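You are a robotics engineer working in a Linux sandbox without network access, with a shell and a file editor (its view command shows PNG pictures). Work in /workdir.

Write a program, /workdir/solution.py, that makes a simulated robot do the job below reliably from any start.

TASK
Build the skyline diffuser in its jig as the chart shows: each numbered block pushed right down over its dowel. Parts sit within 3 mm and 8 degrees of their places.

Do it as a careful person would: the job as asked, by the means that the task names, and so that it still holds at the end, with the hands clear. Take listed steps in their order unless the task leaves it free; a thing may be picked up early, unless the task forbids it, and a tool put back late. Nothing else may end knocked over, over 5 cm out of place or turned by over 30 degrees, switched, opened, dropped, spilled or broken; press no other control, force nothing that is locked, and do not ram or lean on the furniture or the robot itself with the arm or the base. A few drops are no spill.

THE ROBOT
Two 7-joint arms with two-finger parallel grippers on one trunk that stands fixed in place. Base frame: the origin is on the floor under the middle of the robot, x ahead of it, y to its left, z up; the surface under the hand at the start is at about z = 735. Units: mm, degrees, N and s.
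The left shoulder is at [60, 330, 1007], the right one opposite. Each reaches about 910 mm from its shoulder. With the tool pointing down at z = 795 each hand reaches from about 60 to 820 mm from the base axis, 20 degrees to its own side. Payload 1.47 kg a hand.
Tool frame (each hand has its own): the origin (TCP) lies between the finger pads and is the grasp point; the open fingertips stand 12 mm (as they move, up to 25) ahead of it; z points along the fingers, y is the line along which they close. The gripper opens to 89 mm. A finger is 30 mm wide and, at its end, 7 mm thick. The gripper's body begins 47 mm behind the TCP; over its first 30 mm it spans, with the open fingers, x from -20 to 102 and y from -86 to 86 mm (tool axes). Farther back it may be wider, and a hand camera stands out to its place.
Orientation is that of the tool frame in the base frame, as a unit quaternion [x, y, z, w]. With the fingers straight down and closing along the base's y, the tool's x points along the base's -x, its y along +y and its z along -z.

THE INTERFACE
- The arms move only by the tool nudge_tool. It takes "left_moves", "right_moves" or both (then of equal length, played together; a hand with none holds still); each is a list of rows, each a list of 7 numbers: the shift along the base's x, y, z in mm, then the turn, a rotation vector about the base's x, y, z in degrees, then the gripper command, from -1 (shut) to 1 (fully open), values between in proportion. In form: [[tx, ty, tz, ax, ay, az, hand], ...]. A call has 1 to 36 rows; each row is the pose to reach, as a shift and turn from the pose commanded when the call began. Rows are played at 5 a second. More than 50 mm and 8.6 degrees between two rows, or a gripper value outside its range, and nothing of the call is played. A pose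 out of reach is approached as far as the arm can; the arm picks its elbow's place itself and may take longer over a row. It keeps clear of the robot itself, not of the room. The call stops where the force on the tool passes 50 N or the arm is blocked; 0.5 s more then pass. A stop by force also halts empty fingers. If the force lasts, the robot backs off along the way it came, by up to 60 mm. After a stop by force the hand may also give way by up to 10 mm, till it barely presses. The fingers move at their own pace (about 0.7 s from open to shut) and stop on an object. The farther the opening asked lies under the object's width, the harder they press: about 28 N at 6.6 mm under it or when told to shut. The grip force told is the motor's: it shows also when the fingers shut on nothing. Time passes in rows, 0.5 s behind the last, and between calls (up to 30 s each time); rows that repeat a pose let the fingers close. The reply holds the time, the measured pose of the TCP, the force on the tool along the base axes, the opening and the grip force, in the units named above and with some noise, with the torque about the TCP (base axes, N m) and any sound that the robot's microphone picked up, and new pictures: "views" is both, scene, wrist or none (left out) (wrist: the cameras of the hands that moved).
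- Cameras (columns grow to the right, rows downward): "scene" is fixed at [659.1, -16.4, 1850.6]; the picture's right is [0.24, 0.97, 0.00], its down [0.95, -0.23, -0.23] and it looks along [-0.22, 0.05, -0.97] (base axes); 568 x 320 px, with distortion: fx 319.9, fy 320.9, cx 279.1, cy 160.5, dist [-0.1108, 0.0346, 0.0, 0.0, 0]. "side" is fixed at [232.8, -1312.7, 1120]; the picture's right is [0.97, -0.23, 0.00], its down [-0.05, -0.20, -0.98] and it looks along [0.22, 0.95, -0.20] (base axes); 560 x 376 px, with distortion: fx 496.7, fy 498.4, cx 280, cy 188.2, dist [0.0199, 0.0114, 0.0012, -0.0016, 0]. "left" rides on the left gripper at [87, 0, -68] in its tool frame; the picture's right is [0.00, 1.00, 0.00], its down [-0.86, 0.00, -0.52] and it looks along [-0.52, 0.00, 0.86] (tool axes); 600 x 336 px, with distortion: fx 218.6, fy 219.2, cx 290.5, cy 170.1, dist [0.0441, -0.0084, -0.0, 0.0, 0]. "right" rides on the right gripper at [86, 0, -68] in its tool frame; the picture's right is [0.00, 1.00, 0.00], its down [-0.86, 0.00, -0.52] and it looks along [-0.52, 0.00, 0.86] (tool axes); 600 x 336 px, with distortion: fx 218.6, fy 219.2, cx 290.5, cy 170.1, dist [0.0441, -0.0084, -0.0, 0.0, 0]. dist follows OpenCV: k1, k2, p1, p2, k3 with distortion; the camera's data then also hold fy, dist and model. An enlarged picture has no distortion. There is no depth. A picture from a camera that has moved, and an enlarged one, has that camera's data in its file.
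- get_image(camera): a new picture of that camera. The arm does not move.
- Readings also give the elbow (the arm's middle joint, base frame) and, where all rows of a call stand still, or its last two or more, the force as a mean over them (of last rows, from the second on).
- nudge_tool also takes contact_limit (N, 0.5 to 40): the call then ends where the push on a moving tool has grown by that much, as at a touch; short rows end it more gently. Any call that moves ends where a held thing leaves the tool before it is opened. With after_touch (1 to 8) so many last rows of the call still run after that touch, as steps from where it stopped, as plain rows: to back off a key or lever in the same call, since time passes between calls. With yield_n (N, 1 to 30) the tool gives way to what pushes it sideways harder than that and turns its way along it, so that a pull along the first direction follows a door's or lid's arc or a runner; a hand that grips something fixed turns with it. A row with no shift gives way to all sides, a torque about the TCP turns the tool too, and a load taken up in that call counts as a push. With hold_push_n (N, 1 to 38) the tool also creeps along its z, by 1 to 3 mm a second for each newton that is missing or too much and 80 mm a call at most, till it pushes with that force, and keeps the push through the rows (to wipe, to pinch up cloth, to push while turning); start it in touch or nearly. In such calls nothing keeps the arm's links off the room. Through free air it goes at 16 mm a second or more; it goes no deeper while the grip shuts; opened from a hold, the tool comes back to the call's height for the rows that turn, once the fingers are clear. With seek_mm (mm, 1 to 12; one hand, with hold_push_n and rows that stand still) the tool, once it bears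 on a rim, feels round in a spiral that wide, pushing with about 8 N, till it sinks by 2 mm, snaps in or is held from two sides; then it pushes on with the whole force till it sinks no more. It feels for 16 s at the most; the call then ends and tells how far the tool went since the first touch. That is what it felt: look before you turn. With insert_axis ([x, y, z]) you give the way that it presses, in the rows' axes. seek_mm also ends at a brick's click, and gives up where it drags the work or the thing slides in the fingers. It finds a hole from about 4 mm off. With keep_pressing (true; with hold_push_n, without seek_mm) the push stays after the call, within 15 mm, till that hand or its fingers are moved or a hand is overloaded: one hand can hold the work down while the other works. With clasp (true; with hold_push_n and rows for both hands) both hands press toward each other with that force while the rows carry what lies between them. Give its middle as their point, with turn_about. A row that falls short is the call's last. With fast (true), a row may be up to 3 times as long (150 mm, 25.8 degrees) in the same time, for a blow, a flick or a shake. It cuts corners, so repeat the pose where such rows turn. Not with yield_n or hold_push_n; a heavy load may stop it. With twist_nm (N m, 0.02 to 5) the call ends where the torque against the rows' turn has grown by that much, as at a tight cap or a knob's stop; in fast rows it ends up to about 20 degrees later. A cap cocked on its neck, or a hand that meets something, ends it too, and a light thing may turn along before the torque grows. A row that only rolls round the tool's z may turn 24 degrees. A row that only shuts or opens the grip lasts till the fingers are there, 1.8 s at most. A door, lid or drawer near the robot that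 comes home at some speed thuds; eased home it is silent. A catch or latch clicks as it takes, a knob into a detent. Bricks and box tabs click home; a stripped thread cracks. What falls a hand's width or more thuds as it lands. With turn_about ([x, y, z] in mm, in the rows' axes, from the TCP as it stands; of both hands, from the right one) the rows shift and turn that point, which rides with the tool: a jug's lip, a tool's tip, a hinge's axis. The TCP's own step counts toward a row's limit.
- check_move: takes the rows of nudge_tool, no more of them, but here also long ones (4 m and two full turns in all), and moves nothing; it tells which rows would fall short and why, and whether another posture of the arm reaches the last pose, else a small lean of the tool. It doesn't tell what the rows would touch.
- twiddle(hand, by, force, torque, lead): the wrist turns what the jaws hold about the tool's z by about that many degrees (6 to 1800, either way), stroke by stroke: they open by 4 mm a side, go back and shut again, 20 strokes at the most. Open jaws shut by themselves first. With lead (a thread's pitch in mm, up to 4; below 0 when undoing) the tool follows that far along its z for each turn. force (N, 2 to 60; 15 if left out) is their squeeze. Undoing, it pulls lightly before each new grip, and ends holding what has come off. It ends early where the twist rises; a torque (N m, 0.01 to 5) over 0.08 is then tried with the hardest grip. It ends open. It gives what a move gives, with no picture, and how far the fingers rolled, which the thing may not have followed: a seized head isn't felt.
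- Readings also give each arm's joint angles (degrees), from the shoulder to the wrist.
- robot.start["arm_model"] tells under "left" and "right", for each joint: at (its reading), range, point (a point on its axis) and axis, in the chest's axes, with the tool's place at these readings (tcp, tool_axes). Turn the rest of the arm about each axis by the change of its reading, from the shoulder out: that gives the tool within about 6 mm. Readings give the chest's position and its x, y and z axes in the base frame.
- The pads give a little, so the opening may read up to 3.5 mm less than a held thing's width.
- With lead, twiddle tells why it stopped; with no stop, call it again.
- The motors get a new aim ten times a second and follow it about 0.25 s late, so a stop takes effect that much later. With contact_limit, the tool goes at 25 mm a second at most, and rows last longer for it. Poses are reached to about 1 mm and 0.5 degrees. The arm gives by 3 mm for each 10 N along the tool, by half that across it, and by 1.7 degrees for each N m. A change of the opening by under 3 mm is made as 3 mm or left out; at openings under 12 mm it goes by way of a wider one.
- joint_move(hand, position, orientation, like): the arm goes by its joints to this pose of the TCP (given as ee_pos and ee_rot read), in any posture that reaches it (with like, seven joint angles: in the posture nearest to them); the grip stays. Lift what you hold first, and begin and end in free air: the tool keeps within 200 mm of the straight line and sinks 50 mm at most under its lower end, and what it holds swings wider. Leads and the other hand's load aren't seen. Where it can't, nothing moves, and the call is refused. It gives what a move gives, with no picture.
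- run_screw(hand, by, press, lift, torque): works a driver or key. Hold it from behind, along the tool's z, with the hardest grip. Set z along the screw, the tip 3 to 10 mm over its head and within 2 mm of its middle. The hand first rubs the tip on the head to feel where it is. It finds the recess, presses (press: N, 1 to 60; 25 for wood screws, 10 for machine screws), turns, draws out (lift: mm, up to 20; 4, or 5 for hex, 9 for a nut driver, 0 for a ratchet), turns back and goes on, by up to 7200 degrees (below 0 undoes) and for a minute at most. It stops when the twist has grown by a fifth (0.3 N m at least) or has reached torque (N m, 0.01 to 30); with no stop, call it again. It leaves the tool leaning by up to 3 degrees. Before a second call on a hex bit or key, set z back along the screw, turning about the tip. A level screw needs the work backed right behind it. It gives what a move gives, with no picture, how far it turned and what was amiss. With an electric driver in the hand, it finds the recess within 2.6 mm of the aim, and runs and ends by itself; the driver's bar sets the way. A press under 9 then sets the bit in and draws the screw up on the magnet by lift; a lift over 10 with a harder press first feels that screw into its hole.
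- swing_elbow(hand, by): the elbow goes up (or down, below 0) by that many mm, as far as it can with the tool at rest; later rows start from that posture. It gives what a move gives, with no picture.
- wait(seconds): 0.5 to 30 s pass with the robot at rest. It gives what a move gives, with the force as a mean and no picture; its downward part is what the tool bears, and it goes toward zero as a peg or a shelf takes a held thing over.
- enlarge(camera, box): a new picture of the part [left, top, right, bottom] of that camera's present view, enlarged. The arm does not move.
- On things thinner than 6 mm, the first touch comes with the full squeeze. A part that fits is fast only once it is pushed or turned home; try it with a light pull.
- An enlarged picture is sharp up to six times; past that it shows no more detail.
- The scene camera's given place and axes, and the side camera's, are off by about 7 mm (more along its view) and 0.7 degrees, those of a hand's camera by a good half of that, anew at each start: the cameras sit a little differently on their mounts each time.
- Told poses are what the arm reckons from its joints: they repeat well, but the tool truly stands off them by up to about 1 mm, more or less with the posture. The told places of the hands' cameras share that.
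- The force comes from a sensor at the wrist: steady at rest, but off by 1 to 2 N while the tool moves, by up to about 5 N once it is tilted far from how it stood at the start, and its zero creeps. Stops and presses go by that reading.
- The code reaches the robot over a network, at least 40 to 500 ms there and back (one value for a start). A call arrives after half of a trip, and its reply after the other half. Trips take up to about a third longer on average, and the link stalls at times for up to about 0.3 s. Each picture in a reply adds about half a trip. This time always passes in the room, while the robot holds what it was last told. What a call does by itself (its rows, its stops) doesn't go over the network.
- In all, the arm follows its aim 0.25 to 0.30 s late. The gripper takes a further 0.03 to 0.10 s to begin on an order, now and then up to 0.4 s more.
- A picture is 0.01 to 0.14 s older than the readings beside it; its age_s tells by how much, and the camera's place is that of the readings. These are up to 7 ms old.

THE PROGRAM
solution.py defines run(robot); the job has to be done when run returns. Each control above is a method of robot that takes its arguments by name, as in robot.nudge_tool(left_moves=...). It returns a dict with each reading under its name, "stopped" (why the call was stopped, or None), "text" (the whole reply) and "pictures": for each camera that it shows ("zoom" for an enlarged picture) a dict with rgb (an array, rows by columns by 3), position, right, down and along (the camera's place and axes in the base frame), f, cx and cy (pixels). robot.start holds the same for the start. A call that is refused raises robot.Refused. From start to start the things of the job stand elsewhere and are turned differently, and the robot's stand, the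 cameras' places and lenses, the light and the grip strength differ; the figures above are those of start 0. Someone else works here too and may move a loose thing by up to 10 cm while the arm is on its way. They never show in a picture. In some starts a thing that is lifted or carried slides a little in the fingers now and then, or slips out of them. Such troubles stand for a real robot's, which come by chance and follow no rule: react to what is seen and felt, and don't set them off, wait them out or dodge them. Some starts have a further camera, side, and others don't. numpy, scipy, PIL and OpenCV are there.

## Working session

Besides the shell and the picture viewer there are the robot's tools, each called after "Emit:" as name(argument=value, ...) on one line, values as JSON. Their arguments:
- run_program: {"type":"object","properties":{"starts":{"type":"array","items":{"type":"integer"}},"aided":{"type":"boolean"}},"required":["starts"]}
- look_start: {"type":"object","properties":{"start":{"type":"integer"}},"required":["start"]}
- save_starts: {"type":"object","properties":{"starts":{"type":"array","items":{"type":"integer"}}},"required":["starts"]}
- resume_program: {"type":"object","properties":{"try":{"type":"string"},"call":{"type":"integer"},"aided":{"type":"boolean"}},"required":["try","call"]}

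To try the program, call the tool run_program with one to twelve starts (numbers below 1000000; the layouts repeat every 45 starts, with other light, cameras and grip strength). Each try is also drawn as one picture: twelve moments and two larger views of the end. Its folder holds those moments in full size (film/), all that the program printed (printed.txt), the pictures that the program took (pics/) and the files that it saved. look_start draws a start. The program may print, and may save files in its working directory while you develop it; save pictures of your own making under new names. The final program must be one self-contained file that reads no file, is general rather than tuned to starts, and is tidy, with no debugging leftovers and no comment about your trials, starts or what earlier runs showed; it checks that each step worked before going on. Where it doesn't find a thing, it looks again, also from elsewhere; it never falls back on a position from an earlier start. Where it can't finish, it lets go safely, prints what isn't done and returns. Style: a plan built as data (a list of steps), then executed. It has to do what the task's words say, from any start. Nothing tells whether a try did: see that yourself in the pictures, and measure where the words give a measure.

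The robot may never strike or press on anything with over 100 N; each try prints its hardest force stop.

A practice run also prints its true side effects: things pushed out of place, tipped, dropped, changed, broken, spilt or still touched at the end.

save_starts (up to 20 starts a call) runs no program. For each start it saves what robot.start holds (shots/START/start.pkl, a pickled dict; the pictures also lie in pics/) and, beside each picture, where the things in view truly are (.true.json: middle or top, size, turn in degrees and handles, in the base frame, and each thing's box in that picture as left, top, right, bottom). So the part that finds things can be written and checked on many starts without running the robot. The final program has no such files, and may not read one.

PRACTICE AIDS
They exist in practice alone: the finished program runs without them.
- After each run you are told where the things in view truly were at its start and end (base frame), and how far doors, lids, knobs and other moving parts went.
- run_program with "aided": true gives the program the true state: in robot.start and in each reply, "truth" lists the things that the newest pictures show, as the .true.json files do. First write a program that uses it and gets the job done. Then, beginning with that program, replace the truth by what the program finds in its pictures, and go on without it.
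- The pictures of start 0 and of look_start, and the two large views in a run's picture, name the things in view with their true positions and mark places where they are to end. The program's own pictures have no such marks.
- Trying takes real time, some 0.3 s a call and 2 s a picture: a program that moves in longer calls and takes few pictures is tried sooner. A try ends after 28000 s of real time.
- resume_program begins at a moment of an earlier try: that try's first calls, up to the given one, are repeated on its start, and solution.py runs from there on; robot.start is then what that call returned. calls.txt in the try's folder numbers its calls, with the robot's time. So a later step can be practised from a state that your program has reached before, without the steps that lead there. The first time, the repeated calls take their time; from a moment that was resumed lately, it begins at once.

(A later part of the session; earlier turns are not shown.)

```bash
cd /workdir && cat src/70_job.py; cat dev/judge.py; cat dev/show.sh
```

```text
# ---------------------------------------------------------------------------- the job

SAFE_HEIGHT = 1060.0
# Camera places: x and y from the board's middle (y to the arm's own side), z and the tilt.
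TABLE_STATIONS = ((-90, 280, 1150, 31), (60, 280, 1150, 31), (-20, 60, 1150, 31),
                  (-20, 440, 1150, 31), (-200, 150, 1120, 31))
CHART_STATIONS = ((40, 190, 1150, 43), (-40, 190, 1150, 55), (-90, 120, 1130, 60),
                  (-40, 330, 1150, 55))


class Load:
    """A block in a hand: its pose in the tool's frame, and that of its disc as last seen."""

    def __init__(self, arm, number, held):
        self.arm, self.number, self.held = arm, number, held
        self.disc = held @ frame(UP * height_of(number) / 2)

    @property
    def pose(self):
        return self.arm.pose @ self.held

    def rise(self, goal):
        return self.pose[2, 3] - goal[2, 3]

    def tool_for(self, pose):
        return pose @ inverse(self.held)

    def sight(self):
        """A close look at the block: the picture, and its disc or None."""
        for margin in (8, 28):
            view = photograph(self.arm, top_corners(self.number, self.pose, margin))
            disc = held_disc(view, self.number, self.held)
            if disc:
                break
        return view, disc

    def check(self):
        """Makes sure that the block is still held, and follows any slide in the fingers."""
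        if not self.arm.holds_block:
            raise Stopped(f"block {self.number} left the fingers")
        if not shows_disc(inverse(self.held), self.number):
            return
        view, disc = self.sight()
        if disc is None:
            print("  disc not seen")  # DEBUG
            return
        now = inverse(view.tool) @ disc.pose
        angle = np.degrees(np.cross(self.disc[:3, 2], now[:3, 2])[1])
        if length((now - self.disc)[:3, 3]) > 0.8 or abs(angle) > 1:
            print(f"  slid {(now - self.disc)[:3, 3].round(1)} {angle:.1f}")  # DEBUG
            self.held = (frame(now[:3, 3] * (1, 0, 1), (0, angle, 0))
                         @ frame(self.disc[:3, 3] * (-1, 0, -1)) @ self.held)
            self.disc = now


class Job:
    def __init__(self, robot):
        self.arms = [Arm(robot, side) for side in HANDS]
        self.board = None
        self.room = None
        self.seats = {}
        self.ranges = {}
        self.misread = Counter()

    # ---- getting about

    def crossing(self, arm, end):
        """The corners of a way for an empty hand."""
        z = max(arm.aim[2, 3], end[2, 3])
        return ((self.room and self.room.way(arm, arm.aim, end, slack=6))
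                or [at_height(arm.aim, z), at_height(end, z), end])

    def park(self, arm):
        """Takes a hand to its resting place, and the arm into a plain posture."""
        rest = tool_pose((330, arm.sign * 430, SAFE_HEIGHT + 20), 0, 15)
        if difference(arm.aim, rest)[0] > 5:
            arm.play(arm.route(self.crossing(arm, rest)))
        if abs(arm.joints - PLAIN_JOINTS).max() > 25 and arm.pose[2, 3] > SAFE_HEIGHT - 50:
            print("unwind", arm.side, arm.joints.round())  # DEBUG
            any(arm.unwind(shifted(rest, (x, 0, x / 4))) for x in (0, 100, 60, 140))
        if difference(arm.pose, rest)[0] > 2:
            arm.aim = arm.pose
            arm.go(*self.crossing(arm, rest))

    def travel(self, arm, end, onward=()):
        """Takes an empty hand to a pose, if the arm can get there and on through `onward`."""
        for other in self.arms:
            if other is not arm:
                self.park(other)
        if arm.wound or not arm.can_follow([*self.crossing(arm, end), *onward]):
            self.park(arm)
            if not arm.can_follow([*self.crossing(arm, end), *onward]):
                print("cannot follow", arm.side, end[:3, 3].round())  # DEBUG
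                return False
        arm.go(*self.crossing(arm, end))
        return True

    def visit(self, stations):
        """Takes the hands' cameras to places over the table, and yields their pictures."""
        for arm, (x, y, z, tilt) in stations:
            eye = at_height(self.board, z)[:3, 3] + (x, arm.sign * y, 0)
            if self.travel(arm, camera_at(arm, eye, 0, tilt)):
                yield photograph(arm)

    def clear_hands(self):
        for arm in self.arms:
            arm.opening = OPENING
            self.park(arm)

    # ---- finding things

    def find_board(self):
        for (x, y), arm in itertools.product(((480, 300), (560, 180), (420, 180), (620, 320)),
                                             self.arms):
            if self.travel(arm, tool_pose((x, arm.sign * y, SAFE_HEIGHT), 0, 31)):
                self.board = find_board(photograph(arm))
                if self.board is not None:
                    return
        raise Trouble("the board was not found")

    def calibrate(self, arm):
        """Looks at the dowels from two sides, and from nearer as the hand rolls about its axis."""
        for tilt, distance in ((24, 205), (16, 230), (30, 240)):
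            aimed = tool_pose(self.board[:3, 3], arm.outward(self.board), tilt)
            for aside, back, roll in ((100, 80, 0), (-100, 80, 0), (0, 0, -100), (0, 0, 0),
                                      (0, 0, 100)):
                if not self.travel(arm, aimed @ frame((0, aside * arm.sign, -distance - back),
                                                      UP * roll * arm.sign)):
                    continue
                view = photograph(arm, apply(self.board, DOWELS * (1.7, 1.4, 0)))
                pixels = dowel_pixels(view, self.board)
                if pixels is not None:
                    arm.sightings.append(Sighting(True, np.eye(4), 0.5 if back else 0.25,
                                                  DOWEL_MIDDLES, [view], [pixels]))
            if len(arm.sightings) >= 5:
                calibrate(arm, self.board)
                self.board = arm.board
                print(arm.side, "board", arm.board[:3, 3].round(1), turn_of(arm.board).round(2), "mount", arm.mount_error[:3, 3].round(1), turn_of(arm.mount_error).round(2))  # DEBUG
                return
        raise Trouble(f"the {arm.side} hand's camera did not make out the dowels")

    def read_chart(self):
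        for view in self.visit((arm, station) for station in CHART_STATIONS
                               for arm in self.arms[::-1]):
            chart = read_chart(view)
            if chart:
                numbers, pose = chart
                self.seats = {number: frame(dowel + UP * height_of(number) / 2)
                              for number, dowel in zip(numbers, DOWELS)}
                self.room = Room(self.board, pose)
                return
        raise Trouble("the chart could not be read")

    def look(self, view):
        """Notes where the upright blocks in a picture are. Returns their discs by number."""
        room, seen = self.room, {}
        for disc in upright_blocks(view, white_outlines(view)):
            number, top = disc.number, disc.pose[:3, 3]
            away = length(top - view.eye)
            known = room.blocks.get(number)
            levels = room.floors(top) + height_of(number)
            if known is not None and lean_of(known) < 4 and abs(known[2, 3] + height_of(number) / 2 - levels).min() > 4:
                levels = np.append(levels, known[2, 3] + height_of(number) / 2)
            level = levels[abs(levels - top[2]).argmin()]
            if abs(level - top[2]) > 3 + 0.05 * away or (self.misread[number] > 1 and away > 200):
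                continue
            pose = frame(view.on_level(view.project(top), level) - UP * height_of(number) / 2,
                         UP * bearing(disc.pose[:3, 0]))
            seen[number] = disc
            moved = np.inf if known is None else difference(known, pose)[0]
            if number in room.seated and moved < 30:
                continue
            if moved > 4 + 0.04 * away or away < 1.2 * self.ranges.get(number, np.inf):
                if known is not None and moved > 15: print("moved", number, known[:3, 3].round(), pose[:3, 3].round(), round(away))  # DEBUG
                room.blocks[number], self.ranges[number] = pose, away
                room.seated.discard(number)
        return seen

    def find_blocks(self):
        """Looks over the table until every block is accounted for."""
        room, views, seen = self.room, [], set()
        if not room.missing:
            return
        for view in self.visit((arm, station) for stations in (TABLE_STATIONS[:2], TABLE_STATIONS[2:])
                               for arm in self.arms[::-1] for station in stations):
            views.append(view)
            seen |= set(self.look(view))
            if not room.missing:
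                break
        if room.missing:
            room.forget(set(NUMBERS) - seen)
        while room.missing:
            self.find_fallen(views)
        if not room.spots:
            room.mark_spots()

    def look_around(self, point):
        """Pictures of a place from above, and from all sides that a camera can get to."""
        views = []
        sides = [frame(turn=UP * angle)[:3, 0] for angle in range(0, 360, 60)] + [0 * UP]
        for arm in sorted(self.arms, key=lambda arm: length(arm.shoulder - point)):
            for index, side in enumerate(sides):
                tool = None if side is None else viewpoint(self.room, arm, point, side)
                if tool is not None and self.travel(arm, tool):
                    views.append(photograph(arm, point + CUBE * (100, 100, 40)))
                    sides[index] = None
        return views

    def find_fallen(self, views):
        """Finds one of the missing blocks by its outline, whichever way it lies."""
        room, count = self.room, len(self.room.missing)
        clues = [clue_from(view, room) for view in views]
        for near in likely_places(clues, room)[:4]:
            close = self.look_around(near)
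            views += close
            for view in close:
                self.look(view)
            if len(room.missing) < count:
                return
            found = close and fallen_block([clue_from(view, room) for view in close], room, near)
            if found:
                room.blocks[found.number] = found.pose
                self.ranges.pop(found.number, None)
                return
        raise Trouble(f"blocks {room.missing} were not found")

    def confirm(self, arm, number):
        """Looks closely at a block, and forgets it if it isn't there. Returns picture and disc."""
        room, pose = self.room, self.room.blocks[number]
        self.ranges.pop(number, None)
        readable = lean_of(pose) < 4 and not room.hides(number, apply(arm.pose, EYE))
        view = photograph(arm, top_corners(number, pose, 12) if readable
                          else apply(pose @ block_box(number, 40), CUBE))
        disc = self.look(view).get(number)
        trusted = self.misread[number] > 2
        if disc is None and not trusted and (readable or not stands_as_known(view, room, number)):
            print("  not confirmed", number)  # DEBUG
            room.forget([number])
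            self.misread[number] += 1
        return view, disc

    # ---- handling blocks

    def take(self, move):
        """Grips a block. Returns the load, or None if things are not as they were planned."""
        number, arm, room = move.number, move.arm, self.room
        planned = room.blocks[number]
        grasp = planned @ move.grip
        way = room.way(arm, grasp, move.goal @ move.grip, number, inverse(move.grip))
        if not self.travel(arm, raised(grasp, HOVER), [grasp, *way]):
            arm.failures += [grasp, move.goal @ move.grip]
            return None
        self.look(photograph(arm))
        if difference(room.blocks[number], planned)[0] > 12:
            return None
        above = self.confirm(arm, number)
        pose = room.blocks.get(number, AWAY)
        grasp = pose @ move.grip
        distance, angle = difference(pose, planned)
        if distance > 12 or angle > 15 or not room.admits(arm, grasp, number):
            return None

        load = Load(arm, number, inverse(move.grip))
        watched = (above[1] is not None and shows_disc(move.grip, number)
                   and not room.hides(number, apply(grasp, EYE)))
        arm.go(raised(grasp, 55), pace=15)
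        free = not arm.play(arm.route([grasp], pace=5), contact_limit=8)
        if free and watched:
            before = load.sight()
            free = before[1] is not None and length((before[1].pose - above[1].pose)[:3, 3]) < 6
        if free:
            arm.set_opening(0)
            if arm.holds_block:
                self.misread[number] = 0
                if watched:
                    self.measure_grip(load, pose, above, before)
                return load
            arm.set_opening(OPENING)
        print("  not taken", number, free, arm.width)  # DEBUG
        arm.failures.append(grasp)
        arm.go(raised(arm.aim, HOVER), pace=20)
        self.confirm(arm, number)
        return None

    def measure_grip(self, load, pose, above, before):
        """Refines the camera's seat and the load's pose from looks at a block as it was taken."""
        arm, top = load.arm, UP * height_of(load.number) / 2
        after, disc = load.sight()
        if disc is None:
            return
        tool, in_camera = after.tool, inverse(after.pose) @ disc.pose
        rims = [view.project(seen.pose[:3, 3] + RIM) for view, seen in (above, before, (after, disc))]
        centred = tool @ frame(apply(inverse(tool), disc.pose[:3, 3]) * (1, 0, 1))
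        leans = lean_of(disc.pose) > 3
        on_table = abs(apply(pose, -top)[2] - TABLE) < 0.5 and not leans
        arm.sightings += [
            Sighting(False, frame(apply(pose, top)), (5, 5, 0.5 if on_table else 5), RIM,
                     [above[0], before[0]], rims[:2]),
            Sighting(False, centred, (5, 0.25, 5), RIM @ tool[:3, :3], [after], rims[2:])]
        calibrate(arm, arm.board)
        load.disc = arm.mount @ arm.mount_error @ in_camera
        pitch = np.degrees(np.cross(load.held[:3, 2], (disc.pose if leans else pose)[:3, 2] @ tool[:3, :3])[1])
        held = frame(turn=(0, pitch, 0)) @ load.held
        rise = on_table * (apply(pose, top)[2] - apply(tool, load.disc[:3, 3])[2])
        load.held = shifted(held, (load.disc[:3, 3] + rise * tool[2, :3] - apply(held, top)) * (1, 0, 1))

    def insert(self, load, goal):
        """Lowers a held block over its dowel and pushes it right down."""
        arm, tops, aways = load.arm, [], []
        for other in self.room.seated:
            apart = (self.seats[load.number] - self.seats[other])[:3, 3] * (1, 1, 0)
            if length(apart) < 1.5 * DOWEL_PITCH:
                tops.append(height_of(other))
                aways.append(self.board[:3, :3] @ apart / DOWEL_PITCH / (1 if length(apart) < 50 else 3))
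        tops, aways = np.array(tops), np.reshape(aways, (-1, 3))
        bias = 1.5 * np.clip(aways.sum(0), -1, 1)
        arm.go(shifted(load.tool_for(goal), bias + UP * min(load.rise(goal), max([*tops, 14]) + 30)), pace=20)
        for _ in range(6):
            load.check()
            seat = load.tool_for(goal)
            corners = [shifted(seat, UP * z + (bias if z > 20 else 0))
                       for z in (load.rise(goal), 22, 16, -8) if z <= load.rise(goal)]
            arm.play(arm.route(corners, pace=5), contact_limit=12)
            if 1.5 < load.rise(goal) < DOWEL_HEIGHT + 4:
                print(f"  again from {load.rise(goal):.1f}")  # DEBUG
                arm.play(arm.route([shifted(seat, -UP * 8)], pace=3), contact_limit=15)
            if load.rise(goal) > 1.5:
                load.check()
            if 2.5 < load.rise(goal) < DOWEL_HEIGHT + 4:
                print(f"  seek from {load.rise(goal):.1f}")  # DEBUG
                arm.play([arm.aim] * 3, hold_push_n=15, seek_mm=5, insert_axis=[0, 0, -1])
                arm.aim = arm.pose
                load.check()
            if load.rise(goal) < 2.5:
                return
            print(f"  stuck at {load.rise(goal):.1f}")  # DEBUG
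            bias = bias + 1.2 * aways[abs(tops - load.rise(goal)) < 4].sum(0)
            arm.go(shifted(arm.aim, UP * 12))
        raise Stopped(f"block {load.number} did not go down over its dowel")

    def put_down(self, load, goal):
        """Lowers a held block until it touches what it is to stand on."""
        load.check()
        corners = [shifted(load.tool_for(goal), UP * z) for z in (load.rise(goal), -14)]
        load.arm.play(load.arm.route(corners, pace=4), contact_limit=5)

    def deliver(self, load, goal, lower):
        """Carries a block to a pose and lowers it. Returns whether that went as it should."""
        arm = load.arm
        way = self.room.way(arm, arm.aim, load.tool_for(goal), load.number, load.held, slack=6)
        try:
            if way:
                arm.go(*way[:2], pace=30)
                lower(load, goal)
                return True
        except Stopped as stop:
            print(f"Block {load.number}: {stop}")
        if arm.holds_block:
            arm.failures.append(load.tool_for(goal))
        return False

    def make(self, move):
        """Carries a move out. A block that can't be brought to its goal goes back."""
        number, arm, room = move.number, move.arm, self.room
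        load = self.take(move)
        if load is None:
            return
        seating = difference(move.goal, self.board @ self.seats[number])[0] < 1
        goal = arm.board @ inverse(self.board) @ move.goal if seating else move.goal
        if not self.deliver(load, goal, self.insert if seating else self.put_down):
            seating, goal = False, room.blocks[number]
            if not (arm.holds_block and self.deliver(load, goal, self.put_down)):
                self.let_go()
                return
        arm.set_opening(OPENING)
        room.blocks[number] = goal
        arm.go(raised(arm.aim, HOVER), pace=20)
        view, disc = self.confirm(arm, number)
        if seating and disc is not None:
            own = inverse(goal) @ room.blocks[number]
            print(f"  {number} is off by {own[:3, 3].round(1)} {bearing(own[:3, 0]):.1f}")  # DEBUG
            if length(own[:3, 3]) < 4 and abs(bearing(own[:3, 0])) < 5:
                room.seated.add(number)
                top = self.seats[number] @ frame(UP * height_of(number) / 2)
                arm.sightings.append(Sighting(True, top, 0.6, RIM, [view],
                                              [view.project(disc.pose[:3, 3] + RIM)]))

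    def drag(self, move):
        """Draws a block out of a tight place under shut fingertips. It is then sought anew."""
        arm = move.arm
        start, end = self.room.blocks[move.number] @ move.grip, move.goal @ move.grip
        arm.failures.append(start)
        arm.opening = 0
        if self.travel(arm, raised(start, HOVER), [start, end]):
            arm.play(arm.route([start, shifted(start, -UP * 10)], pace=4), contact_limit=4)
            count = int(difference(start, end)[0] / 25) + 1
            on_top = abs(arm.pose[2, 3] - start[2, 3]) < 8
            print("  touch", (arm.pose - start)[:3, 3].round(1))  # DEBUG
            for pose in np.linspace(start, end, count + 1)[1:] if on_top else ():
                stopped = arm.play(arm.line(arm.aim, at_height(pose, arm.aim[2, 3]), 5),
                                   hold_push_n=5, insert_axis=[0, 0, -1])
                arm.aim = arm.pose
                if stopped or arm.pose[2, 3] < end[2, 3] - 12:
                    break
            print("  dragged to", (arm.pose - end)[:3, 3].round(1))  # DEBUG
            arm.go(raised(arm.aim, 150), pace=20)
            self.room.forget([move.number])
        arm.opening = OPENING

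    def let_go(self):
        """Sets down what a hand still holds and lifts the hands; loose blocks are sought anew."""
        for arm in self.arms:
            if arm.holds_block:
                arm.play(arm.route([at_height(arm.aim, TABLE)], pace=5), contact_limit=5)
                arm.set_opening(OPENING)
            if arm.aim[2, 3] < TABLE + 230:
                arm.play(arm.route([at_height(arm.aim, TABLE + 230)], pace=30))
            arm.opening = OPENING
        if self.room:
            self.room.forget(NUMBERS)

    def seat(self, last):
        """Moves blocks until this one and all shorter ones are seen to sit right down."""
        for _ in range(20):
            number = min(set(range(1, last + 1)) - self.room.seated, default=None)
            if number is None:
                return
            self.find_blocks()
            for clearance in CLEARANCES:
                self.room.clearance = clearance
                move = next_move(self.room, self.arms, number, self.board @ self.seats[number])
                if move:
                    break
                print("  NO MOVE at clearance", clearance)  # DEBUG
            else:
                raise Trouble(f"no way was found to bring block {number} to its dowel")
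            print(f"{'DRAG' if move.dragged else 'move'} {move.number} {move.arm.side} cost {move.cost:.0f} lean {lean_of(self.room.blocks[move.number] @ move.grip @ FINGERS_DOWN):.0f}>{lean_of(move.goal @ move.grip @ FINGERS_DOWN):.0f} from {self.room.blocks[move.number][:3, 3].round()} {self.room.blocks[move.number][:3, 2].round(1)} to {move.goal[:3, 3].round()} {move.goal[:3, 2].round(1)}")  # DEBUG
            (self.drag if move.dragged else self.make)(move)
        raise Trouble(f"block {number} did not go down over its dowel")

    def inspect(self):
        """Looks down at each seated block. One that is no longer in its place counts as loose."""
        room, seen = self.room, {}
        for number in sorted(room.seated):
            top = apply(room.blocks[number], UP * height_of(number) / 2)
            for arm in sorted(self.arms, key=lambda arm: length(arm.shoulder - top)):
                tool = None if number in seen else viewpoint(room, arm, top, 0 * UP)
                if tool is not None and self.travel(arm, tool):
                    seen.update(self.look(photograph(arm, top + CUBE * (70, 70, 20))))
            if number in seen: own = inverse(self.board @ self.seats[number]) @ seen[number].pose; print(f"  inspect {number} {(own[:3, 3] - UP * height_of(number) / 2).round(1)} {wrap(bearing(own[:3, 0]), 90):.1f}")  # DEBUG
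            if number not in seen or not self.sits(number, seen[number], 3):
                print("  UNSEATED", number)  # DEBUG
                room.seated.discard(number)

    def sits(self, number, disc, leeway=0):
        """Whether a disc is where that of a seated block has to be."""
        own = inverse(self.board @ self.seats[number] @ frame(UP * height_of(number) / 2)) @ disc.pose
        return length(own[:3, 3]) < 5 + leeway and abs(wrap(bearing(own[:3, 0]), 90)) < 6.5

    def check_all(self):
        """Checks the finished diffuser, and seats anew what has been knocked loose."""
        self.inspect()
        self.seat(max(NUMBERS))


def run(robot):
    job = Job(robot)
    plan = [("get the hands ready", job.clear_hands, ()), ("find the board", job.find_board, ())]
    plan += [(f"set up the {arm.side} camera", job.calibrate, (arm,)) for arm in job.arms]
    plan += [("read the chart", job.read_chart, ()), ("find the blocks", job.find_blocks, ())]
    plan += [(f"seat block {number}", job.seat, (number,)) for number in NUMBERS]
    plan += [("check all blocks", job.check_all, ()), ("take the hands away", job.clear_hands, ())]

    failures = 0
    while plan and failures < 3:
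        name, step, arguments = plan[0]
        try:
            step(*arguments)
            plan, failures = plan[1:], 0
        except (Trouble, robot.Refused) as trouble:
            print(f"Could not {name}: {trouble}")
            failures += 1
            job.let_go()
    if plan:
        with contextlib.suppress(Trouble, robot.Refused):
            job.clear_hands()
        print("Not done:", ", ".join(name for name, _, _ in plan))
import sys,pickle,glob,numpy as np
ORDER=[9,6,4,7,3,2,10,11,1,5,12,8]
for r in sys.argv[1:]:
    try: o=open(r+'/out.txt').read().strip().split('\n')
    except Exception: print(r,'no out');continue
    c=lambda w:sum(w in l for l in o)
    print(r[5:],'slips',c('left the'),'slid',c('slid'),'fallen',c('FALLEN'),'notaken',c('not taken'),'notconf',c('not confirmed'),'cannot',c('cannot follow'),'seek',c('seek'),'stuck',c('stuck'),'|',o[-1][4:60],'|',[l[:120] for l in o if 'Could not' in l or 'Error' in l or 'UNSEATED' in l])
#!/bin/bash
# interesting lines of a run
for r in "$@"; do echo "== $r"; grep -v -E "board \[|is off by|again from|unwind|lean [0-9]+>[0-9]+ from .*\[-?0\. +-?0\. +1\.\] to .*\[-?0\. +-?0\. +1\.\]" $r/out.txt | cut -c1-170; done
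```

Emit:
run_program(starts=[100,101,102,103,104,105,106,107,108,109,110,111], aided=true)

```text
start 100: the program ran to its end; ended at 890 s after 573 calls; force stops 0; side effects: df block12 was dropped, not set down; df block10 was dropped, not set down; picture: runs/022_start100/film.png
truly, at the start (base frame, mm): birch diffuser block middle [563.0, 203.0, 790.0], turned -91.0 degrees; birch diffuser block middle [423.0, 91.0, 750.0], turned -87.0 degrees; walnut diffuser block middle [332.0, 6.0, 785.0], turned -121.0 degrees; cherry diffuser block middle [478.0, -365.0, 755.0], turned -177.0 degrees; oak diffuser block middle [432.0, -438.0, 780.0], turned -126.0 degrees; oak diffuser block middle [332.0, -518.0, 760.0], turned -72.0 degrees; oak diffuser block middle [642.0, 88.0, 800.0], turned -106.0 degrees; walnut diffuser block middle [515.0, 81.0, 805.0], turned -88.0 degrees; cherry diffuser block middle [502.0, 17.0, 795.0], turned -33.0 degrees; birch diffuser block middle [580.0, -312.0, 770.0], turned -89.0 degrees; walnut diffuser block middle [545.0, -434.0, 765.0], turned 82.0 degrees; cherry diffuser block middle [544.0, -516.0, 775.0], turned -150.0 degrees; diffuser board middle [505.0, -170.0, 747.0], turned -90.0 degrees
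truly, at the end (base frame, mm): birch diffuser block middle [557.0, -107.0, 802.0], turned -90.0 degrees; birch diffuser block middle [475.0, -107.0, 762.0], turned -89.0 degrees; walnut diffuser block middle [475.0, -232.0, 797.0], turned -89.0 degrees; cherry diffuser block middle [516.0, -149.0, 767.0], turned -179.0 degrees; oak diffuser block middle [558.0, -232.0, 792.0], turned -89.0 degrees; oak diffuser block middle [516.0, -107.0, 772.0], turned 1.0 degrees; oak diffuser block middle [516.0, -232.0, 812.0], turned -89.0 degrees; walnut diffuser block middle [475.0, -190.0, 817.0], turned -89.0 degrees; cherry diffuser block middle [516.0, -190.0, 807.0], turned 1.0 degrees; birch diffuser block middle [474.0, -149.0, 782.0], turned -89.0 degrees; walnut diffuser block middle [558.0, -190.0, 777.0], turned 91.0 degrees; cherry diffuser block middle [558.0, -149.0, 787.0], turned -89.0 degrees
truly, parts that move: brown spares box inner wall turns from 90 (shut) to 0 (open) degrees: -0 at the start, -0 to -0 on the way, -0 at the end
573   inspect 12 [-1.   1.2  1. ] 0.0
574 cpu 54 s, calls 574, test drops 4

start 101: the program ran to its end; ended at 698 s after 417 calls; force stops 0; side effects: none; picture: runs/022_start101/film.png
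truly, at the start (base frame, mm): birch diffuser block middle [697.0, 310.0, 790.0], turned -90.0 degrees; birch diffuser block middle [585.0, 146.0, 750.0], turned -117.0 degrees; walnut diffuser block middle [478.0, 67.0, 785.0], turned -112.0 degrees; cherry diffuser block middle [525.0, -122.0, 755.0], turned -111.0 degrees; oak diffuser block middle [519.0, -262.0, 780.0], turned -36.0 degrees; oak diffuser block middle [620.0, -468.0, 760.0], turned 32.0 degrees; oak diffuser block middle [789.0, 265.0, 800.0], turned -37.0 degrees; walnut diffuser block middle [702.0, 174.0, 805.0], turned 81.0 degrees; cherry diffuser block middle [782.0, 116.0, 795.0], turned 74.0 degrees; birch diffuser block middle [747.0, -187.0, 770.0], turned -170.0 degrees; walnut diffuser block middle [730.0, -285.0, 765.0], turned -126.0 degrees; cherry diffuser block middle [722.0, -398.0, 775.0], turned 26.0 degrees; diffuser board middle [655.0, -20.0, 747.0], turned -90.0 degrees; diffuser chart middle [903.0, -286.0, 868.0], turned -86.0 degrees
truly, at the end (base frame, mm): birch diffuser block middle [697.0, 310.0, 790.0], turned -90.0 degrees; birch diffuser block middle [624.0, 42.0, 762.0], turned -90.0 degrees; walnut diffuser block middle [478.0, 67.0, 785.0], turned -112.0 degrees; cherry diffuser block middle [666.0, 1.0, 767.0], turned -91.0 degrees; oak diffuser block middle [519.0, -262.0, 780.0], turned -36.0 degrees; oak diffuser block middle [636.0, -44.0, 777.0], turned 69.0 degrees; oak diffuser block middle [789.0, 265.0, 800.0], turned -37.0 degrees; walnut diffuser block middle [702.0, 174.0, 805.0], turned 81.0 degrees; cherry diffuser block middle [782.0, 116.0, 795.0], turned 74.0 degrees; birch diffuser block middle [747.0, -187.0, 770.0], turned -170.0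 degrees; walnut diffuser block middle [730.0, -285.0, 765.0], turned -126.0 degrees; cherry diffuser block middle [722.0, -398.0, 775.0], turned 26.0 degrees
truly, parts that move: brown spares box inner wall turns from 90 (shut) to 0 (open) degrees: -0 at the start, -0 to -0 on the way, -0 at the end; brown spares box wall top turns from 90 (shut) to 0 (open) degrees: -0 at the start, -0 to -0 on the way, -0 at the end
418 Not done: seat block 3, seat block 4, seat block 5, seat block 6, seat block 7, seat block 8, seat block 9, seat blo
418 cpu 73 s, calls 418, test drops 0

start 102: the program ran to its end; ended at 906 s after 645 calls; force stops 0; side effects: none; picture: runs/022_start102/film.png
truly, at the start (base frame, mm): birch diffuser block middle [373.0, 262.0, 790.0], turned -106.0 degrees; birch diffuser block middle [550.0, 221.0, 750.0], turned -61.0 degrees; walnut diffuser block middle [394.0, 129.0, 785.0], turned -93.0 degrees; cherry diffuser block middle [557.0, -168.0, 755.0], turned -32.0 degrees; oak diffuser block middle [407.0, -221.0, 780.0], turned -6.0 degrees; oak diffuser block middle [418.0, -407.0, 760.0], turned 141.0 degrees; oak diffuser block middle [651.0, 326.0, 800.0], turned -65.0 degrees; walnut diffuser block middle [660.0, 143.0, 805.0], turned -109.0 degrees; cherry diffuser block middle [571.0, 123.0, 795.0], turned 158.0 degrees; birch diffuser block middle [701.0, -183.0, 770.0], turned -119.0 degrees; walnut diffuser block middle [523.0, -320.0, 765.0], turned -38.0 degrees; cherry diffuser block middle [658.0, -274.0, 775.0], turned 82.0 degrees; diffuser board middle [555.0, -20.0, 747.0], turned -90.0 degrees; leaflet middle [841.0, 220.0, 868.0], turned 90.0 degrees
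truly, at the end (base frame, mm): birch diffuser block middle [607.0, 43.0, 802.0], turned -89.0 degrees; birch diffuser block middle [525.0, 43.0, 762.0], turned -88.0 degrees; walnut diffuser block middle [525.0, -82.0, 797.0], turned -90.0 degrees; cherry diffuser block middle [566.0, 1.0, 767.0], turned -89.0 degrees; oak diffuser block middle [608.0, -82.0, 792.0], turned 1.0 degrees; oak diffuser block middle [566.0, 43.0, 772.0], turned -178.0 degrees; oak diffuser block middle [566.0, -82.0, 812.0], turned -89.0 degrees; walnut diffuser block middle [524.0, -40.0, 817.0], turned -90.0 degrees; cherry diffuser block middle [566.0, -40.0, 807.0], turned -180.0 degrees; birch diffuser block middle [524.0, 1.0, 782.0], turned -179.0 degrees; walnut diffuser block middle [608.0, -40.0, 777.0], turned 1.0 degrees; cherry diffuser block middle [608.0, 2.0, 787.0], turned 91.0 degrees; binding post pack middle [490.0, -655.0, 746.0], turned -86.0 degrees
truly, parts that move: brown spares box inner wall turns from 90 (shut) to 0 (open) degrees: -0 at the start, -0 to -0 on the way, -0 at the end; brown spares box wall top turns from 90 (shut) to 0 (open) degrees: -0 at the start, -0 to -0 on the way, -0 at the end
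645   inspect 12 [-0.7  0.4  1.2] -0.1
646 cpu 56 s, calls 646, test drops 5

start 103: the program ran to its end; ended at 968 s after 657 calls; force stops 0; side effects: none; picture: runs/022_start103/film.png
truly, at the start (base frame, mm): birch diffuser block middle [509.0, 338.0, 790.0], turned 168.0 degrees; birch diffuser block middle [471.0, 215.0, 750.0], turned -68.0 degrees; walnut diffuser block middle [419.0, 132.0, 785.0], turned 117.0 degrees; cherry diffuser block middle [383.0, -181.0, 755.0], turned 179.0 degrees; oak diffuser block middle [554.0, -234.0, 780.0], turned -120.0 degrees; oak diffuser block middle [575.0, -372.0, 760.0], turned 76.0 degrees; oak diffuser block middle [611.0, 379.0, 800.0], turned -78.0 degrees; walnut diffuser block middle [682.0, 238.0, 805.0], turned 117.0 degrees; cherry diffuser block middle [558.0, 207.0, 795.0], turned 112.0 degrees; birch diffuser block middle [641.0, -167.0, 770.0], turned 154.0 degrees; walnut diffuser block middle [636.0, -261.0, 765.0], turned -12.0 degrees; cherry diffuser block middle [651.0, -376.0, 775.0], turned -59.0 degrees; diffuser chart middle [809.0, -269.0, 868.0], turned -86.0 degrees; diffuser board middle [555.0, -20.0, 747.0], turned -90.0 degrees
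truly, at the end (base frame, mm): birch diffuser block middle [608.0, 43.0, 802.0], turned 90.0 degrees; birch diffuser block middle [525.0, 43.0, 762.0], turned -90.0 degrees; walnut diffuser block middle [525.0, -83.0, 797.0], turned 90.0 degrees; cherry diffuser block middle [566.0, 0.0, 767.0], turned -180.0 degrees; oak diffuser block middle [608.0, -83.0, 792.0], turned 180.0 degrees; oak diffuser block middle [566.0, 42.0, 772.0], turned 90.0 degrees; oak diffuser block middle [566.0, -83.0, 812.0], turned -90.0 degrees; walnut diffuser block middle [524.0, -41.0, 817.0], turned -180.0 degrees; cherry diffuser block middle [566.0, -41.0, 807.0], turned 90.0 degrees; birch diffuser block middle [524.0, 1.0, 782.0], turned -180.0 degrees; walnut diffuser block middle [608.0, -40.0, 777.0], turned 0.0 degrees; cherry diffuser block middle [608.0, 0.0, 787.0], turned 0.0 degrees; binding post pack middle [490.0, -655.0, 746.0], turned -86.0 degrees
truly, parts that move: brown spares box inner wall turns from 90 (shut) to 0 (open) degrees: -0 at the start, -0 to -0 on the way, -0 at the end
657   inspect 12 [ 0.6 -0.9  1.7] -0.5
658 cpu 54 s, calls 658, test drops 5

start 104: the program ran to its end; ended at 2128 s after 1300 calls; force stops 0; side effects: none; picture: runs/022_start104/film.png
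truly, at the start (base frame, mm): birch diffuser block middle [650.0, 315.0, 790.0], turned 172.0 degrees; birch diffuser block middle [546.0, 180.0, 750.0], turned 164.0 degrees; walnut diffuser block middle [599.0, 84.0, 785.0], turned -15.0 degrees; cherry diffuser block middle [614.0, -245.0, 755.0], turned -64.0 degrees; oak diffuser block middle [475.0, -310.0, 780.0], turned -64.0 degrees; oak diffuser block middle [568.0, -469.0, 760.0], turned 142.0 degrees; oak diffuser block middle [735.0, 289.0, 800.0], turned 82.0 degrees; walnut diffuser block middle [784.0, 158.0, 805.0], turned -54.0 degrees; cherry diffuser block middle [783.0, -33.0, 795.0], turned 60.0 degrees; birch diffuser block middle [703.0, -248.0, 770.0], turned 156.0 degrees; walnut diffuser block middle [707.0, -357.0, 765.0], turned -77.0 degrees; cherry diffuser block middle [599.0, -393.0, 775.0], turned -166.0 degrees; diffuser board middle [655.0, -70.0, 747.0], turned -90.0 degrees
truly, at the end (base frame, mm): birch diffuser block middle [708.0, -8.0, 802.0], turned -180.0 degrees; birch diffuser block middle [625.0, -7.0, 762.0], turned -180.0 degrees; walnut diffuser block middle [624.0, -132.0, 797.0], turned 0.0 degrees; cherry diffuser block middle [666.0, -49.0, 767.0], turned -90.0 degrees; oak diffuser block middle [677.0, -185.0, 763.0], turned -54.0 degrees; oak diffuser block middle [666.0, -8.0, 772.0], turned -180.0 degrees; oak diffuser block middle [735.0, 289.0, 800.0], turned 82.0 degrees; walnut diffuser block middle [784.0, 158.0, 805.0], turned -54.0 degrees; cherry diffuser block middle [780.0, -82.0, 755.0], turned -111.0 degrees; birch diffuser block middle [624.0, -49.0, 782.0], turned -180.0 degrees; walnut diffuser block middle [707.0, -90.0, 777.0],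 turned -97.0 degrees; cherry diffuser block middle [708.0, -49.0, 787.0], turned -92.0 degrees
truly, parts that move: brown spares box inner wall turns from 90 (shut) to 0 (open) degrees: -0 at the start, -0 to -0 on the way, -0 at the end
Traceback (most recent call last):
  File "solution.py", line 1735, in run
    try: _run(L)
         ~~~~^^^
  File "sol
1301 cpu 147 s, calls 1301, test drops 1

start 105: the program ran to its end; ended at 917 s after 623 calls; force stops 0; side effects: none; picture: runs/022_start105/film.png
truly, at the start (base frame, mm): birch diffuser block middle [437.0, 205.0, 790.0], turned 49.0 degrees; birch diffuser block middle [601.0, 239.0, 750.0], turned -58.0 degrees; walnut diffuser block middle [541.0, 133.0, 785.0], turned -110.0 degrees; cherry diffuser block middle [589.0, -166.0, 755.0], turned 0.0 degrees; oak diffuser block middle [484.0, -273.0, 780.0], turned -117.0 degrees; oak diffuser block middle [547.0, -381.0, 760.0], turned 82.0 degrees; oak diffuser block middle [699.0, 318.0, 800.0], turned 71.0 degrees; walnut diffuser block middle [671.0, 200.0, 805.0], turned 13.0 degrees; cherry diffuser block middle [711.0, 134.0, 795.0], turned -85.0 degrees; birch diffuser block middle [675.0, -160.0, 770.0], turned -85.0 degrees; walnut diffuser block middle [619.0, -326.0, 765.0], turned 82.0 degrees; cherry diffuser block middle [557.0, -293.0, 775.0], turned -101.0 degrees; diffuser board middle [605.0, -20.0, 747.0], turned -90.0 degrees; diffuser chart middle [855.0, -262.0, 868.0], turned -90.0 degrees
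truly, at the end (base frame, mm): birch diffuser block middle [658.0, 42.0, 802.0], turned -90.0 degrees; birch diffuser block middle [575.0, 43.0, 762.0], turned -180.0 degrees; walnut diffuser block middle [574.0, -82.0, 797.0], turned -90.0 degrees; cherry diffuser block middle [616.0, 1.0, 767.0], turned -179.0 degrees; oak diffuser block middle [658.0, -82.0, 792.0], turned 0.0 degrees; oak diffuser block middle [616.0, 43.0, 772.0], turned 90.0 degrees; oak diffuser block middle [616.0, -82.0, 812.0], turned 0.0 degrees; walnut diffuser block middle [574.0, -41.0, 817.0], turned 0.0 degrees; cherry diffuser block middle [616.0, -41.0, 807.0], turned 180.0 degrees; birch diffuser block middle [575.0, 1.0, 782.0], turned -90.0 degrees; walnut diffuser block middle [658.0, -40.0, 777.0], turned 90.0 degrees; cherry diffuser block middle [658.0, 1.0, 787.0], turned -90.0 degrees
truly, parts that move: brown spares box inner wall turns from 90 (shut) to 0 (open) degrees: -0 at the start, -0 to -0 on the way, -0 at the end; brown spares box right front ear turns from 90 (shut) to 0 (open) degrees: -0 at the start, -0 to -0 on the way, -0 at the end
623   inspect 12 [ 1.  -0.4  2.2] -0.0
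624 cpu 48 s, calls 624, test drops 5

start 106: the program ran to its end; ended at 986 s after 617 calls; force stops 0; side effects: none; picture: runs/022_start106/film.png
truly, at the start (base frame, mm): birch diffuser block middle [498.0, 187.0, 790.0], turned 172.0 degrees; birch diffuser block middle [628.0, 57.0, 750.0], turned -99.0 degrees; walnut diffuser block middle [524.0, 76.0, 785.0], turned -79.0 degrees; cherry diffuser block middle [492.0, -179.0, 755.0], turned -19.0 degrees; oak diffuser block middle [625.0, -356.0, 780.0], turned 108.0 degrees; oak diffuser block middle [671.0, -576.0, 760.0], turned 40.0 degrees; oak diffuser block middle [694.0, 193.0, 800.0], turned -116.0 degrees; walnut diffuser block middle [699.0, 105.0, 805.0], turned -62.0 degrees; cherry diffuser block middle [798.0, 65.0, 795.0], turned 112.0 degrees; birch diffuser block middle [720.0, -283.0, 770.0], turned -86.0 degrees; walnut diffuser block middle [735.0, -355.0, 765.0], turned 21.0 degrees; cherry diffuser block middle [708.0, -443.0, 775.0], turned -96.0 degrees; diffuser board middle [655.0, -120.0, 747.0], turned -90.0 degrees
truly, at the end (base frame, mm): birch diffuser block middle [708.0, -57.0, 802.0], turned -179.0 degrees; birch diffuser block middle [625.0, -57.0, 762.0], turned -89.0 degrees; walnut diffuser block middle [624.0, -182.0, 797.0], turned -88.0 degrees; cherry diffuser block middle [666.0, -98.0, 767.0], turned 0.0 degrees; oak diffuser block middle [708.0, -182.0, 792.0], turned 0.0 degrees; oak diffuser block middle [666.0, -57.0, 772.0], turned 91.0 degrees; oak diffuser block middle [666.0, -182.0, 812.0], turned -89.0 degrees; walnut diffuser block middle [625.0, -140.0, 817.0], turned -90.0 degrees; cherry diffuser block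 middle [666.0, -140.0, 807.0], turned 90.0 degrees; birch diffuser block middle [624.0, -98.0, 782.0], turned -89.0 degrees; walnut diffuser block middle [708.0, -140.0, 777.0], turned 90.0 degrees; cherry diffuser block middle [708.0, -99.0, 787.0], turned 1.0 degrees
truly, parts that move: brown spares box inner wall turns from 90 (shut) to 0 (open) degrees: -0 at the start, -0 to -0 on the way, -0 at the end; brown spares box wall top turns from 90 (shut) to 0 (open) degrees: -0 at the start, -0 to -0 on the way, -0 at the end
617   inspect 12 [ 0.9 -0.1  1.2] -0.1
618 cpu 45 s, calls 618, test drops 5

start 107: the program ran to its end; ended at 1052 s after 641 calls; force stops 0; side effects: none; picture: runs/022_start107/film.png
truly, at the start (base frame, mm): birch diffuser block middle [570.0, 267.0, 790.0], turned 118.0 degrees; birch diffuser block middle [557.0, 153.0, 750.0], turned -107.0 degrees; walnut diffuser block middle [525.0, 44.0, 785.0], turned 44.0 degrees; cherry diffuser block middle [540.0, -210.0, 755.0], turned 59.0 degrees; oak diffuser block middle [572.0, -397.0, 780.0], turned -119.0 degrees; oak diffuser block middle [650.0, -483.0, 760.0], turned -16.0 degrees; oak diffuser block middle [638.0, 363.0, 800.0], turned 14.0 degrees; walnut diffuser block middle [693.0, 203.0, 805.0], turned -148.0 degrees; cherry diffuser block middle [780.0, 166.0, 795.0], turned 53.0 degrees; birch diffuser block middle [762.0, -224.0, 770.0], turned -116.0 degrees; walnut diffuser block middle [626.0, -320.0, 765.0], turned -93.0 degrees; cherry diffuser block middle [758.0, -449.0, 775.0], turned -45.0 degrees; diffuser board middle [655.0, -70.0, 747.0], turned -90.0 degrees
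truly, at the end (base frame, mm): birch diffuser block middle [707.0, -7.0, 802.0], turned 90.0 degrees; birch diffuser block middle [624.0, -7.0, 762.0], turned -89.0 degrees; walnut diffuser block middle [624.0, -132.0, 797.0], turned -88.0 degrees; cherry diffuser block middle [666.0, -48.0, 767.0], turned 90.0 degrees; oak diffuser block middle [708.0, -132.0, 792.0], turned -180.0 degrees; oak diffuser block middle [666.0, -7.0, 772.0], turned 1.0 degrees; oak diffuser block middle [666.0, -132.0, 812.0], turned 0.0 degrees; walnut diffuser block middle [624.0, -91.0, 817.0], turned -180.0 degrees; cherry diffuser block middle [666.0, -90.0, 807.0], turned 90.0 degrees; birch diffuser block middle [624.0, -48.0, 782.0], turned -89.0 degrees; walnut diffuser block middle [708.0, -90.0, 777.0], turned -179.0 degrees; cherry diffuser block middle [708.0, -49.0, 787.0], turned 1.0 degrees
truly, parts that move: brown spares box inner wall turns from 90 (shut) to 0 (open) degrees: -0 at the start, -0 to -0 on the way, -0 at the end; brown spares box right front ear turns from 90 (shut) to 0 (open) degrees: -0 at the start, -0 to -0 on the way, -0 at the end; brown spares box wall top turns from 90 (shut) to 0 (open) degrees: -0 at the start, -0 to -0 on the way, -0 at the end
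641   inspect 12 [-0.8  0.4  0.8] -0.2
642 cpu 51 s, calls 642, test drops 5

start 108: the program ran to its end; ended at 1100 s after 689 calls; force stops 0; side effects: df block10 was dropped, not set down; df block8 was dropped, not set down; df block9 was dropped, not set down; picture: runs/022_start108/film.png
truly, at the start (base frame, mm): birch diffuser block middle [540.0, 272.0, 790.0], turned 107.0 degrees; birch diffuser block middle [502.0, 140.0, 750.0], turned -92.0 degrees; walnut diffuser block middle [446.0, 44.0, 785.0], turned -18.0 degrees; cherry diffuser block middle [445.0, -194.0, 755.0], turned 74.0 degrees; oak diffuser block middle [436.0, -347.0, 780.0], turned 16.0 degrees; oak diffuser block middle [432.0, -534.0, 760.0], turned 111.0 degrees; oak diffuser block middle [731.0, 125.0, 800.0], turned 125.0 degrees; walnut diffuser block middle [632.0, 142.0, 805.0], turned -95.0 degrees; cherry diffuser block middle [619.0, 43.0, 795.0], turned -28.0 degrees; birch diffuser block middle [583.0, -290.0, 770.0], turned -73.0 degrees; walnut diffuser block middle [658.0, -283.0, 765.0], turned 78.0 degrees; cherry diffuser block middle [706.0, -372.0, 775.0], turned -176.0 degrees; diffuser board middle [605.0, -120.0, 747.0], turned -90.0 degrees; diffuser chart middle [878.0, -354.0, 868.0], turned -84.0 degrees
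truly, at the end (base frame, mm): birch diffuser block middle [658.0, -58.0, 802.0], turned -180.0 degrees; birch diffuser block middle [575.0, -58.0, 762.0], turned -88.0 degrees; walnut diffuser block middle [575.0, -182.0, 797.0], turned 90.0 degrees; cherry diffuser block middle [616.0, -99.0, 767.0], turned 88.0 degrees; oak diffuser block middle [658.0, -182.0, 792.0], turned 95.0 degrees; oak diffuser block middle [616.0, -57.0, 772.0], turned 180.0 degrees; oak diffuser block middle [616.0, -182.0, 812.0], turned 180.0 degrees; walnut diffuser block middle [574.0, -141.0, 817.0], turned -90.0 degrees; cherry diffuser block middle [616.0, -141.0, 807.0], turned 0.0 degrees; birch diffuser block middle [574.0, -99.0, 782.0], turned -89.0 degrees; walnut diffuser block middle [658.0, -140.0, 777.0], turned 92.0 degrees; cherry diffuser block middle [658.0, -99.0, 787.0], turned -89.0 degrees
truly, parts that move: brown spares box inner wall turns from 90 (shut) to 0 (open) degrees: -0 at the start, -0 to -0 on the way, -0 at the end; brown spares box wall top turns from 90 (shut) to 0 (open) degrees: -0 at the start, -0 to -0 on the way, -0 at the end; brown spares box right front ear turns from 90 (shut) to 0 (open) degrees: -0 at the start, -0 to -0 on the way, -0 at the end
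689   inspect 12 [1.  0.2 0.3] -0.2
690 cpu 59 s, calls 690, test drops 5

start 109: the program ran to its end; ended at 1293 s after 670 calls; force stops 0; side effects: none; picture: runs/022_start109/film.png
truly, at the start (base frame, mm): birch diffuser block middle [623.0, 135.0, 790.0], turned 79.0 degrees; birch diffuser block middle [551.0, -6.0, 750.0], turned 158.0 degrees; walnut diffuser block middle [503.0, -132.0, 785.0], turned -28.0 degrees; cherry diffuser block middle [496.0, -230.0, 755.0], turned 66.0 degrees; oak diffuser block middle [652.0, -337.0, 780.0], turned -57.0 degrees; oak diffuser block middle [524.0, -479.0, 760.0], turned 55.0 degrees; oak diffuser block middle [733.0, 152.0, 800.0], turned -19.0 degrees; walnut diffuser block middle [751.0, 82.0, 805.0], turned 167.0 degrees; cherry diffuser block middle [667.0, 55.0, 795.0], turned 148.0 degrees; birch diffuser block middle [634.0, -424.0, 770.0], turned -175.0 degrees; walnut diffuser block middle [717.0, -410.0, 765.0], turned -68.0 degrees; cherry diffuser block middle [690.0, -562.0, 775.0], turned -155.0 degrees
truly, at the end (base frame, mm): birch diffuser block middle [707.0, -107.0, 802.0], turned 91.0 degrees; birch diffuser block middle [625.0, -107.0, 762.0], turned -178.0 degrees; walnut diffuser block middle [625.0, -232.0, 797.0], turned 1.0 degrees; cherry diffuser block middle [666.0, -149.0, 767.0], turned 91.0 degrees; oak diffuser block middle [708.0, -232.0, 792.0], turned -179.0 degrees; oak diffuser block middle [666.0, -107.0, 772.0], turned 91.0 degrees; oak diffuser block middle [666.0, -232.0, 812.0], turned 1.0 degrees; walnut diffuser block middle [624.0, -191.0, 817.0], turned -180.0 degrees; cherry diffuser block middle [666.0, -190.0, 807.0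], turned -179.0 degrees; birch diffuser block middle [625.0, -149.0, 782.0], turned -179.0 degrees; walnut diffuser block middle [707.0, -190.0, 777.0], turned -89.0 degrees; cherry diffuser block middle [708.0, -149.0, 787.0], turned -89.0 degrees
truly, parts that move: brown spares box inner wall turns from 90 (shut) to 0 (open) degrees: -0 at the start, -0 to -0 on the way, -0 at the end
670   inspect 12 [-1.   0.5  0.7] -0.3
671 cpu 63 s, calls 671, test drops 5

start 110: the program ran to its end; ended at 1008 s after 692 calls; force stops 0; side effects: df block10 was dropped, not set down; df block12 was dropped, not set down; picture: runs/022_start110/film.png
truly, at the start (base frame, mm): birch diffuser block middle [441.0, 212.0, 790.0], turned -107.0 degrees; birch diffuser block middle [613.0, 91.0, 750.0], turned -157.0 degrees; walnut diffuser block middle [421.0, 99.0, 785.0], turned 169.0 degrees; cherry diffuser block middle [442.0, -318.0, 755.0], turned 135.0 degrees; oak diffuser block middle [432.0, -195.0, 780.0], turned 160.0 degrees; oak diffuser block middle [519.0, -417.0, 760.0], turned 173.0 degrees; oak diffuser block middle [601.0, 249.0, 800.0], turned 5.0 degrees; walnut diffuser block middle [631.0, 159.0, 805.0], turned -100.0 degrees; cherry diffuser block middle [694.0, 68.0, 795.0], turned -111.0 degrees; birch diffuser block middle [536.0, -253.0, 770.0], turned -161.0 degrees; walnut diffuser block middle [666.0, -285.0, 765.0], turned -119.0 degrees; cherry diffuser block middle [653.0, -449.0, 775.0], turned -139.0 degrees; diffuser board middle [605.0, -70.0, 747.0], turned -90.0 degrees
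truly, at the end (base frame, mm): birch diffuser block middle [658.0, -6.0, 802.0], turned -89.0 degrees; birch diffuser block middle [575.0, -7.0, 762.0], turned 180.0 degrees; walnut diffuser block middle [575.0, -131.0, 797.0], turned -179.0 degrees; cherry diffuser block middle [616.0, -48.0, 767.0], turned 91.0 degrees; oak diffuser block middle [658.0, -131.0, 792.0], turned -180.0 degrees; oak diffuser block middle [616.0, -6.0, 772.0], turned -179.0 degrees; oak diffuser block middle [616.0, -132.0, 812.0], turned 0.0 degrees; walnut diffuser block middle [575.0, -90.0, 817.0], turned -89.0 degrees; cherry diffuser block middle [616.0, -90.0, 807.0], turned 0.0 degrees; birch diffuser block middle [575.0, -48.0, 782.0], turned -180.0 degrees; walnut diffuser block middle [658.0, -90.0, 777.0], turned -89.0 degrees; cherry diffuser block middle [658.0, -48.0, 787.0], turned -90.0 degrees
truly, parts that move: brown spares box inner wall turns from 90 (shut) to 0 (open) degrees: -0 at the start, -0 to -0 on the way, -0 at the end
692 unwind right [-24. -50.  -1. 142.   6.  74. -26.]
693 cpu 71 s, calls 693, test drops 5

start 111: the program ran to its end; ended at 1375 s after 926 calls; force stops 0; side effects: none; picture: runs/022_start111/film.png
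truly, at the start (base frame, mm): birch diffuser block middle [548.0, 429.0, 790.0], turned -159.0 degrees; birch diffuser block middle [440.0, 280.0, 750.0], turned -102.0 degrees; walnut diffuser block middle [437.0, 200.0, 785.0], turned 51.0 degrees; cherry diffuser block middle [487.0, -150.0, 755.0], turned 162.0 degrees; oak diffuser block middle [509.0, -251.0, 780.0], turned 152.0 degrees; oak diffuser block middle [467.0, -340.0, 760.0], turned -138.0 degrees; oak diffuser block middle [668.0, 453.0, 800.0], turned 97.0 degrees; walnut diffuser block middle [640.0, 304.0, 805.0], turned 111.0 degrees; cherry diffuser block middle [628.0, 188.0, 795.0], turned -102.0 degrees; birch diffuser block middle [624.0, -132.0, 770.0], turned -21.0 degrees; walnut diffuser block middle [623.0, -235.0, 765.0], turned -97.0 degrees; cherry diffuser block middle [685.0, -215.0, 775.0], turned -77.0 degrees; diffuser board middle [605.0, 30.0, 747.0], turned -90.0 degrees
truly, at the end (base frame, mm): birch diffuser block middle [658.0, 93.0, 802.0], turned -179.0 degrees; birch diffuser block middle [575.0, 92.0, 762.0], turned -180.0 degrees; walnut diffuser block middle [574.0, -33.0, 797.0], turned -180.0 degrees; cherry diffuser block middle [616.0, 51.0, 767.0], turned -180.0 degrees; oak diffuser block middle [658.0, -33.0, 792.0], turned 1.0 degrees; oak diffuser block middle [616.0, 93.0, 772.0], turned -179.0 degrees; oak diffuser block middle [616.0, -32.0, 812.0], turned 91.0 degrees; walnut diffuser block middle [574.0, 9.0, 817.0], turned 90.0 degrees; cherry diffuser block middle [616.0, 9.0, 807.0], turned -90.0 degrees; birch diffuser block middle [575.0, 51.0, 782.0], turned 0.0 degrees; walnut diffuser block middle [657.0, 9.0, 777.0], turned -89.0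 degrees; cherry diffuser block middle [658.0, 51.0, 787.0], turned 90.0 degrees; binding post pack middle [540.0, -605.0, 746.0], turned -86.0 degrees
truly, parts that move: brown spares box inner wall turns from 90 (shut) to 0 (open) degrees: -0 at the start, -0 to -0 on the way, -0 at the end; brown spares box right front ear turns from 90 (shut) to 0 (open) degrees: -0 at the start, -0 to -0 on the way, -0 at the end; brown spares box wall top turns from 90 (shut) to 0 (open) degrees: -0 at the start, -0 to -0 on the way, -0 at the end
926 unwind left [-24. -50.  -1. 142.   6.  74. -25.]
927 cpu 78 s, calls 927, test drops 5
```

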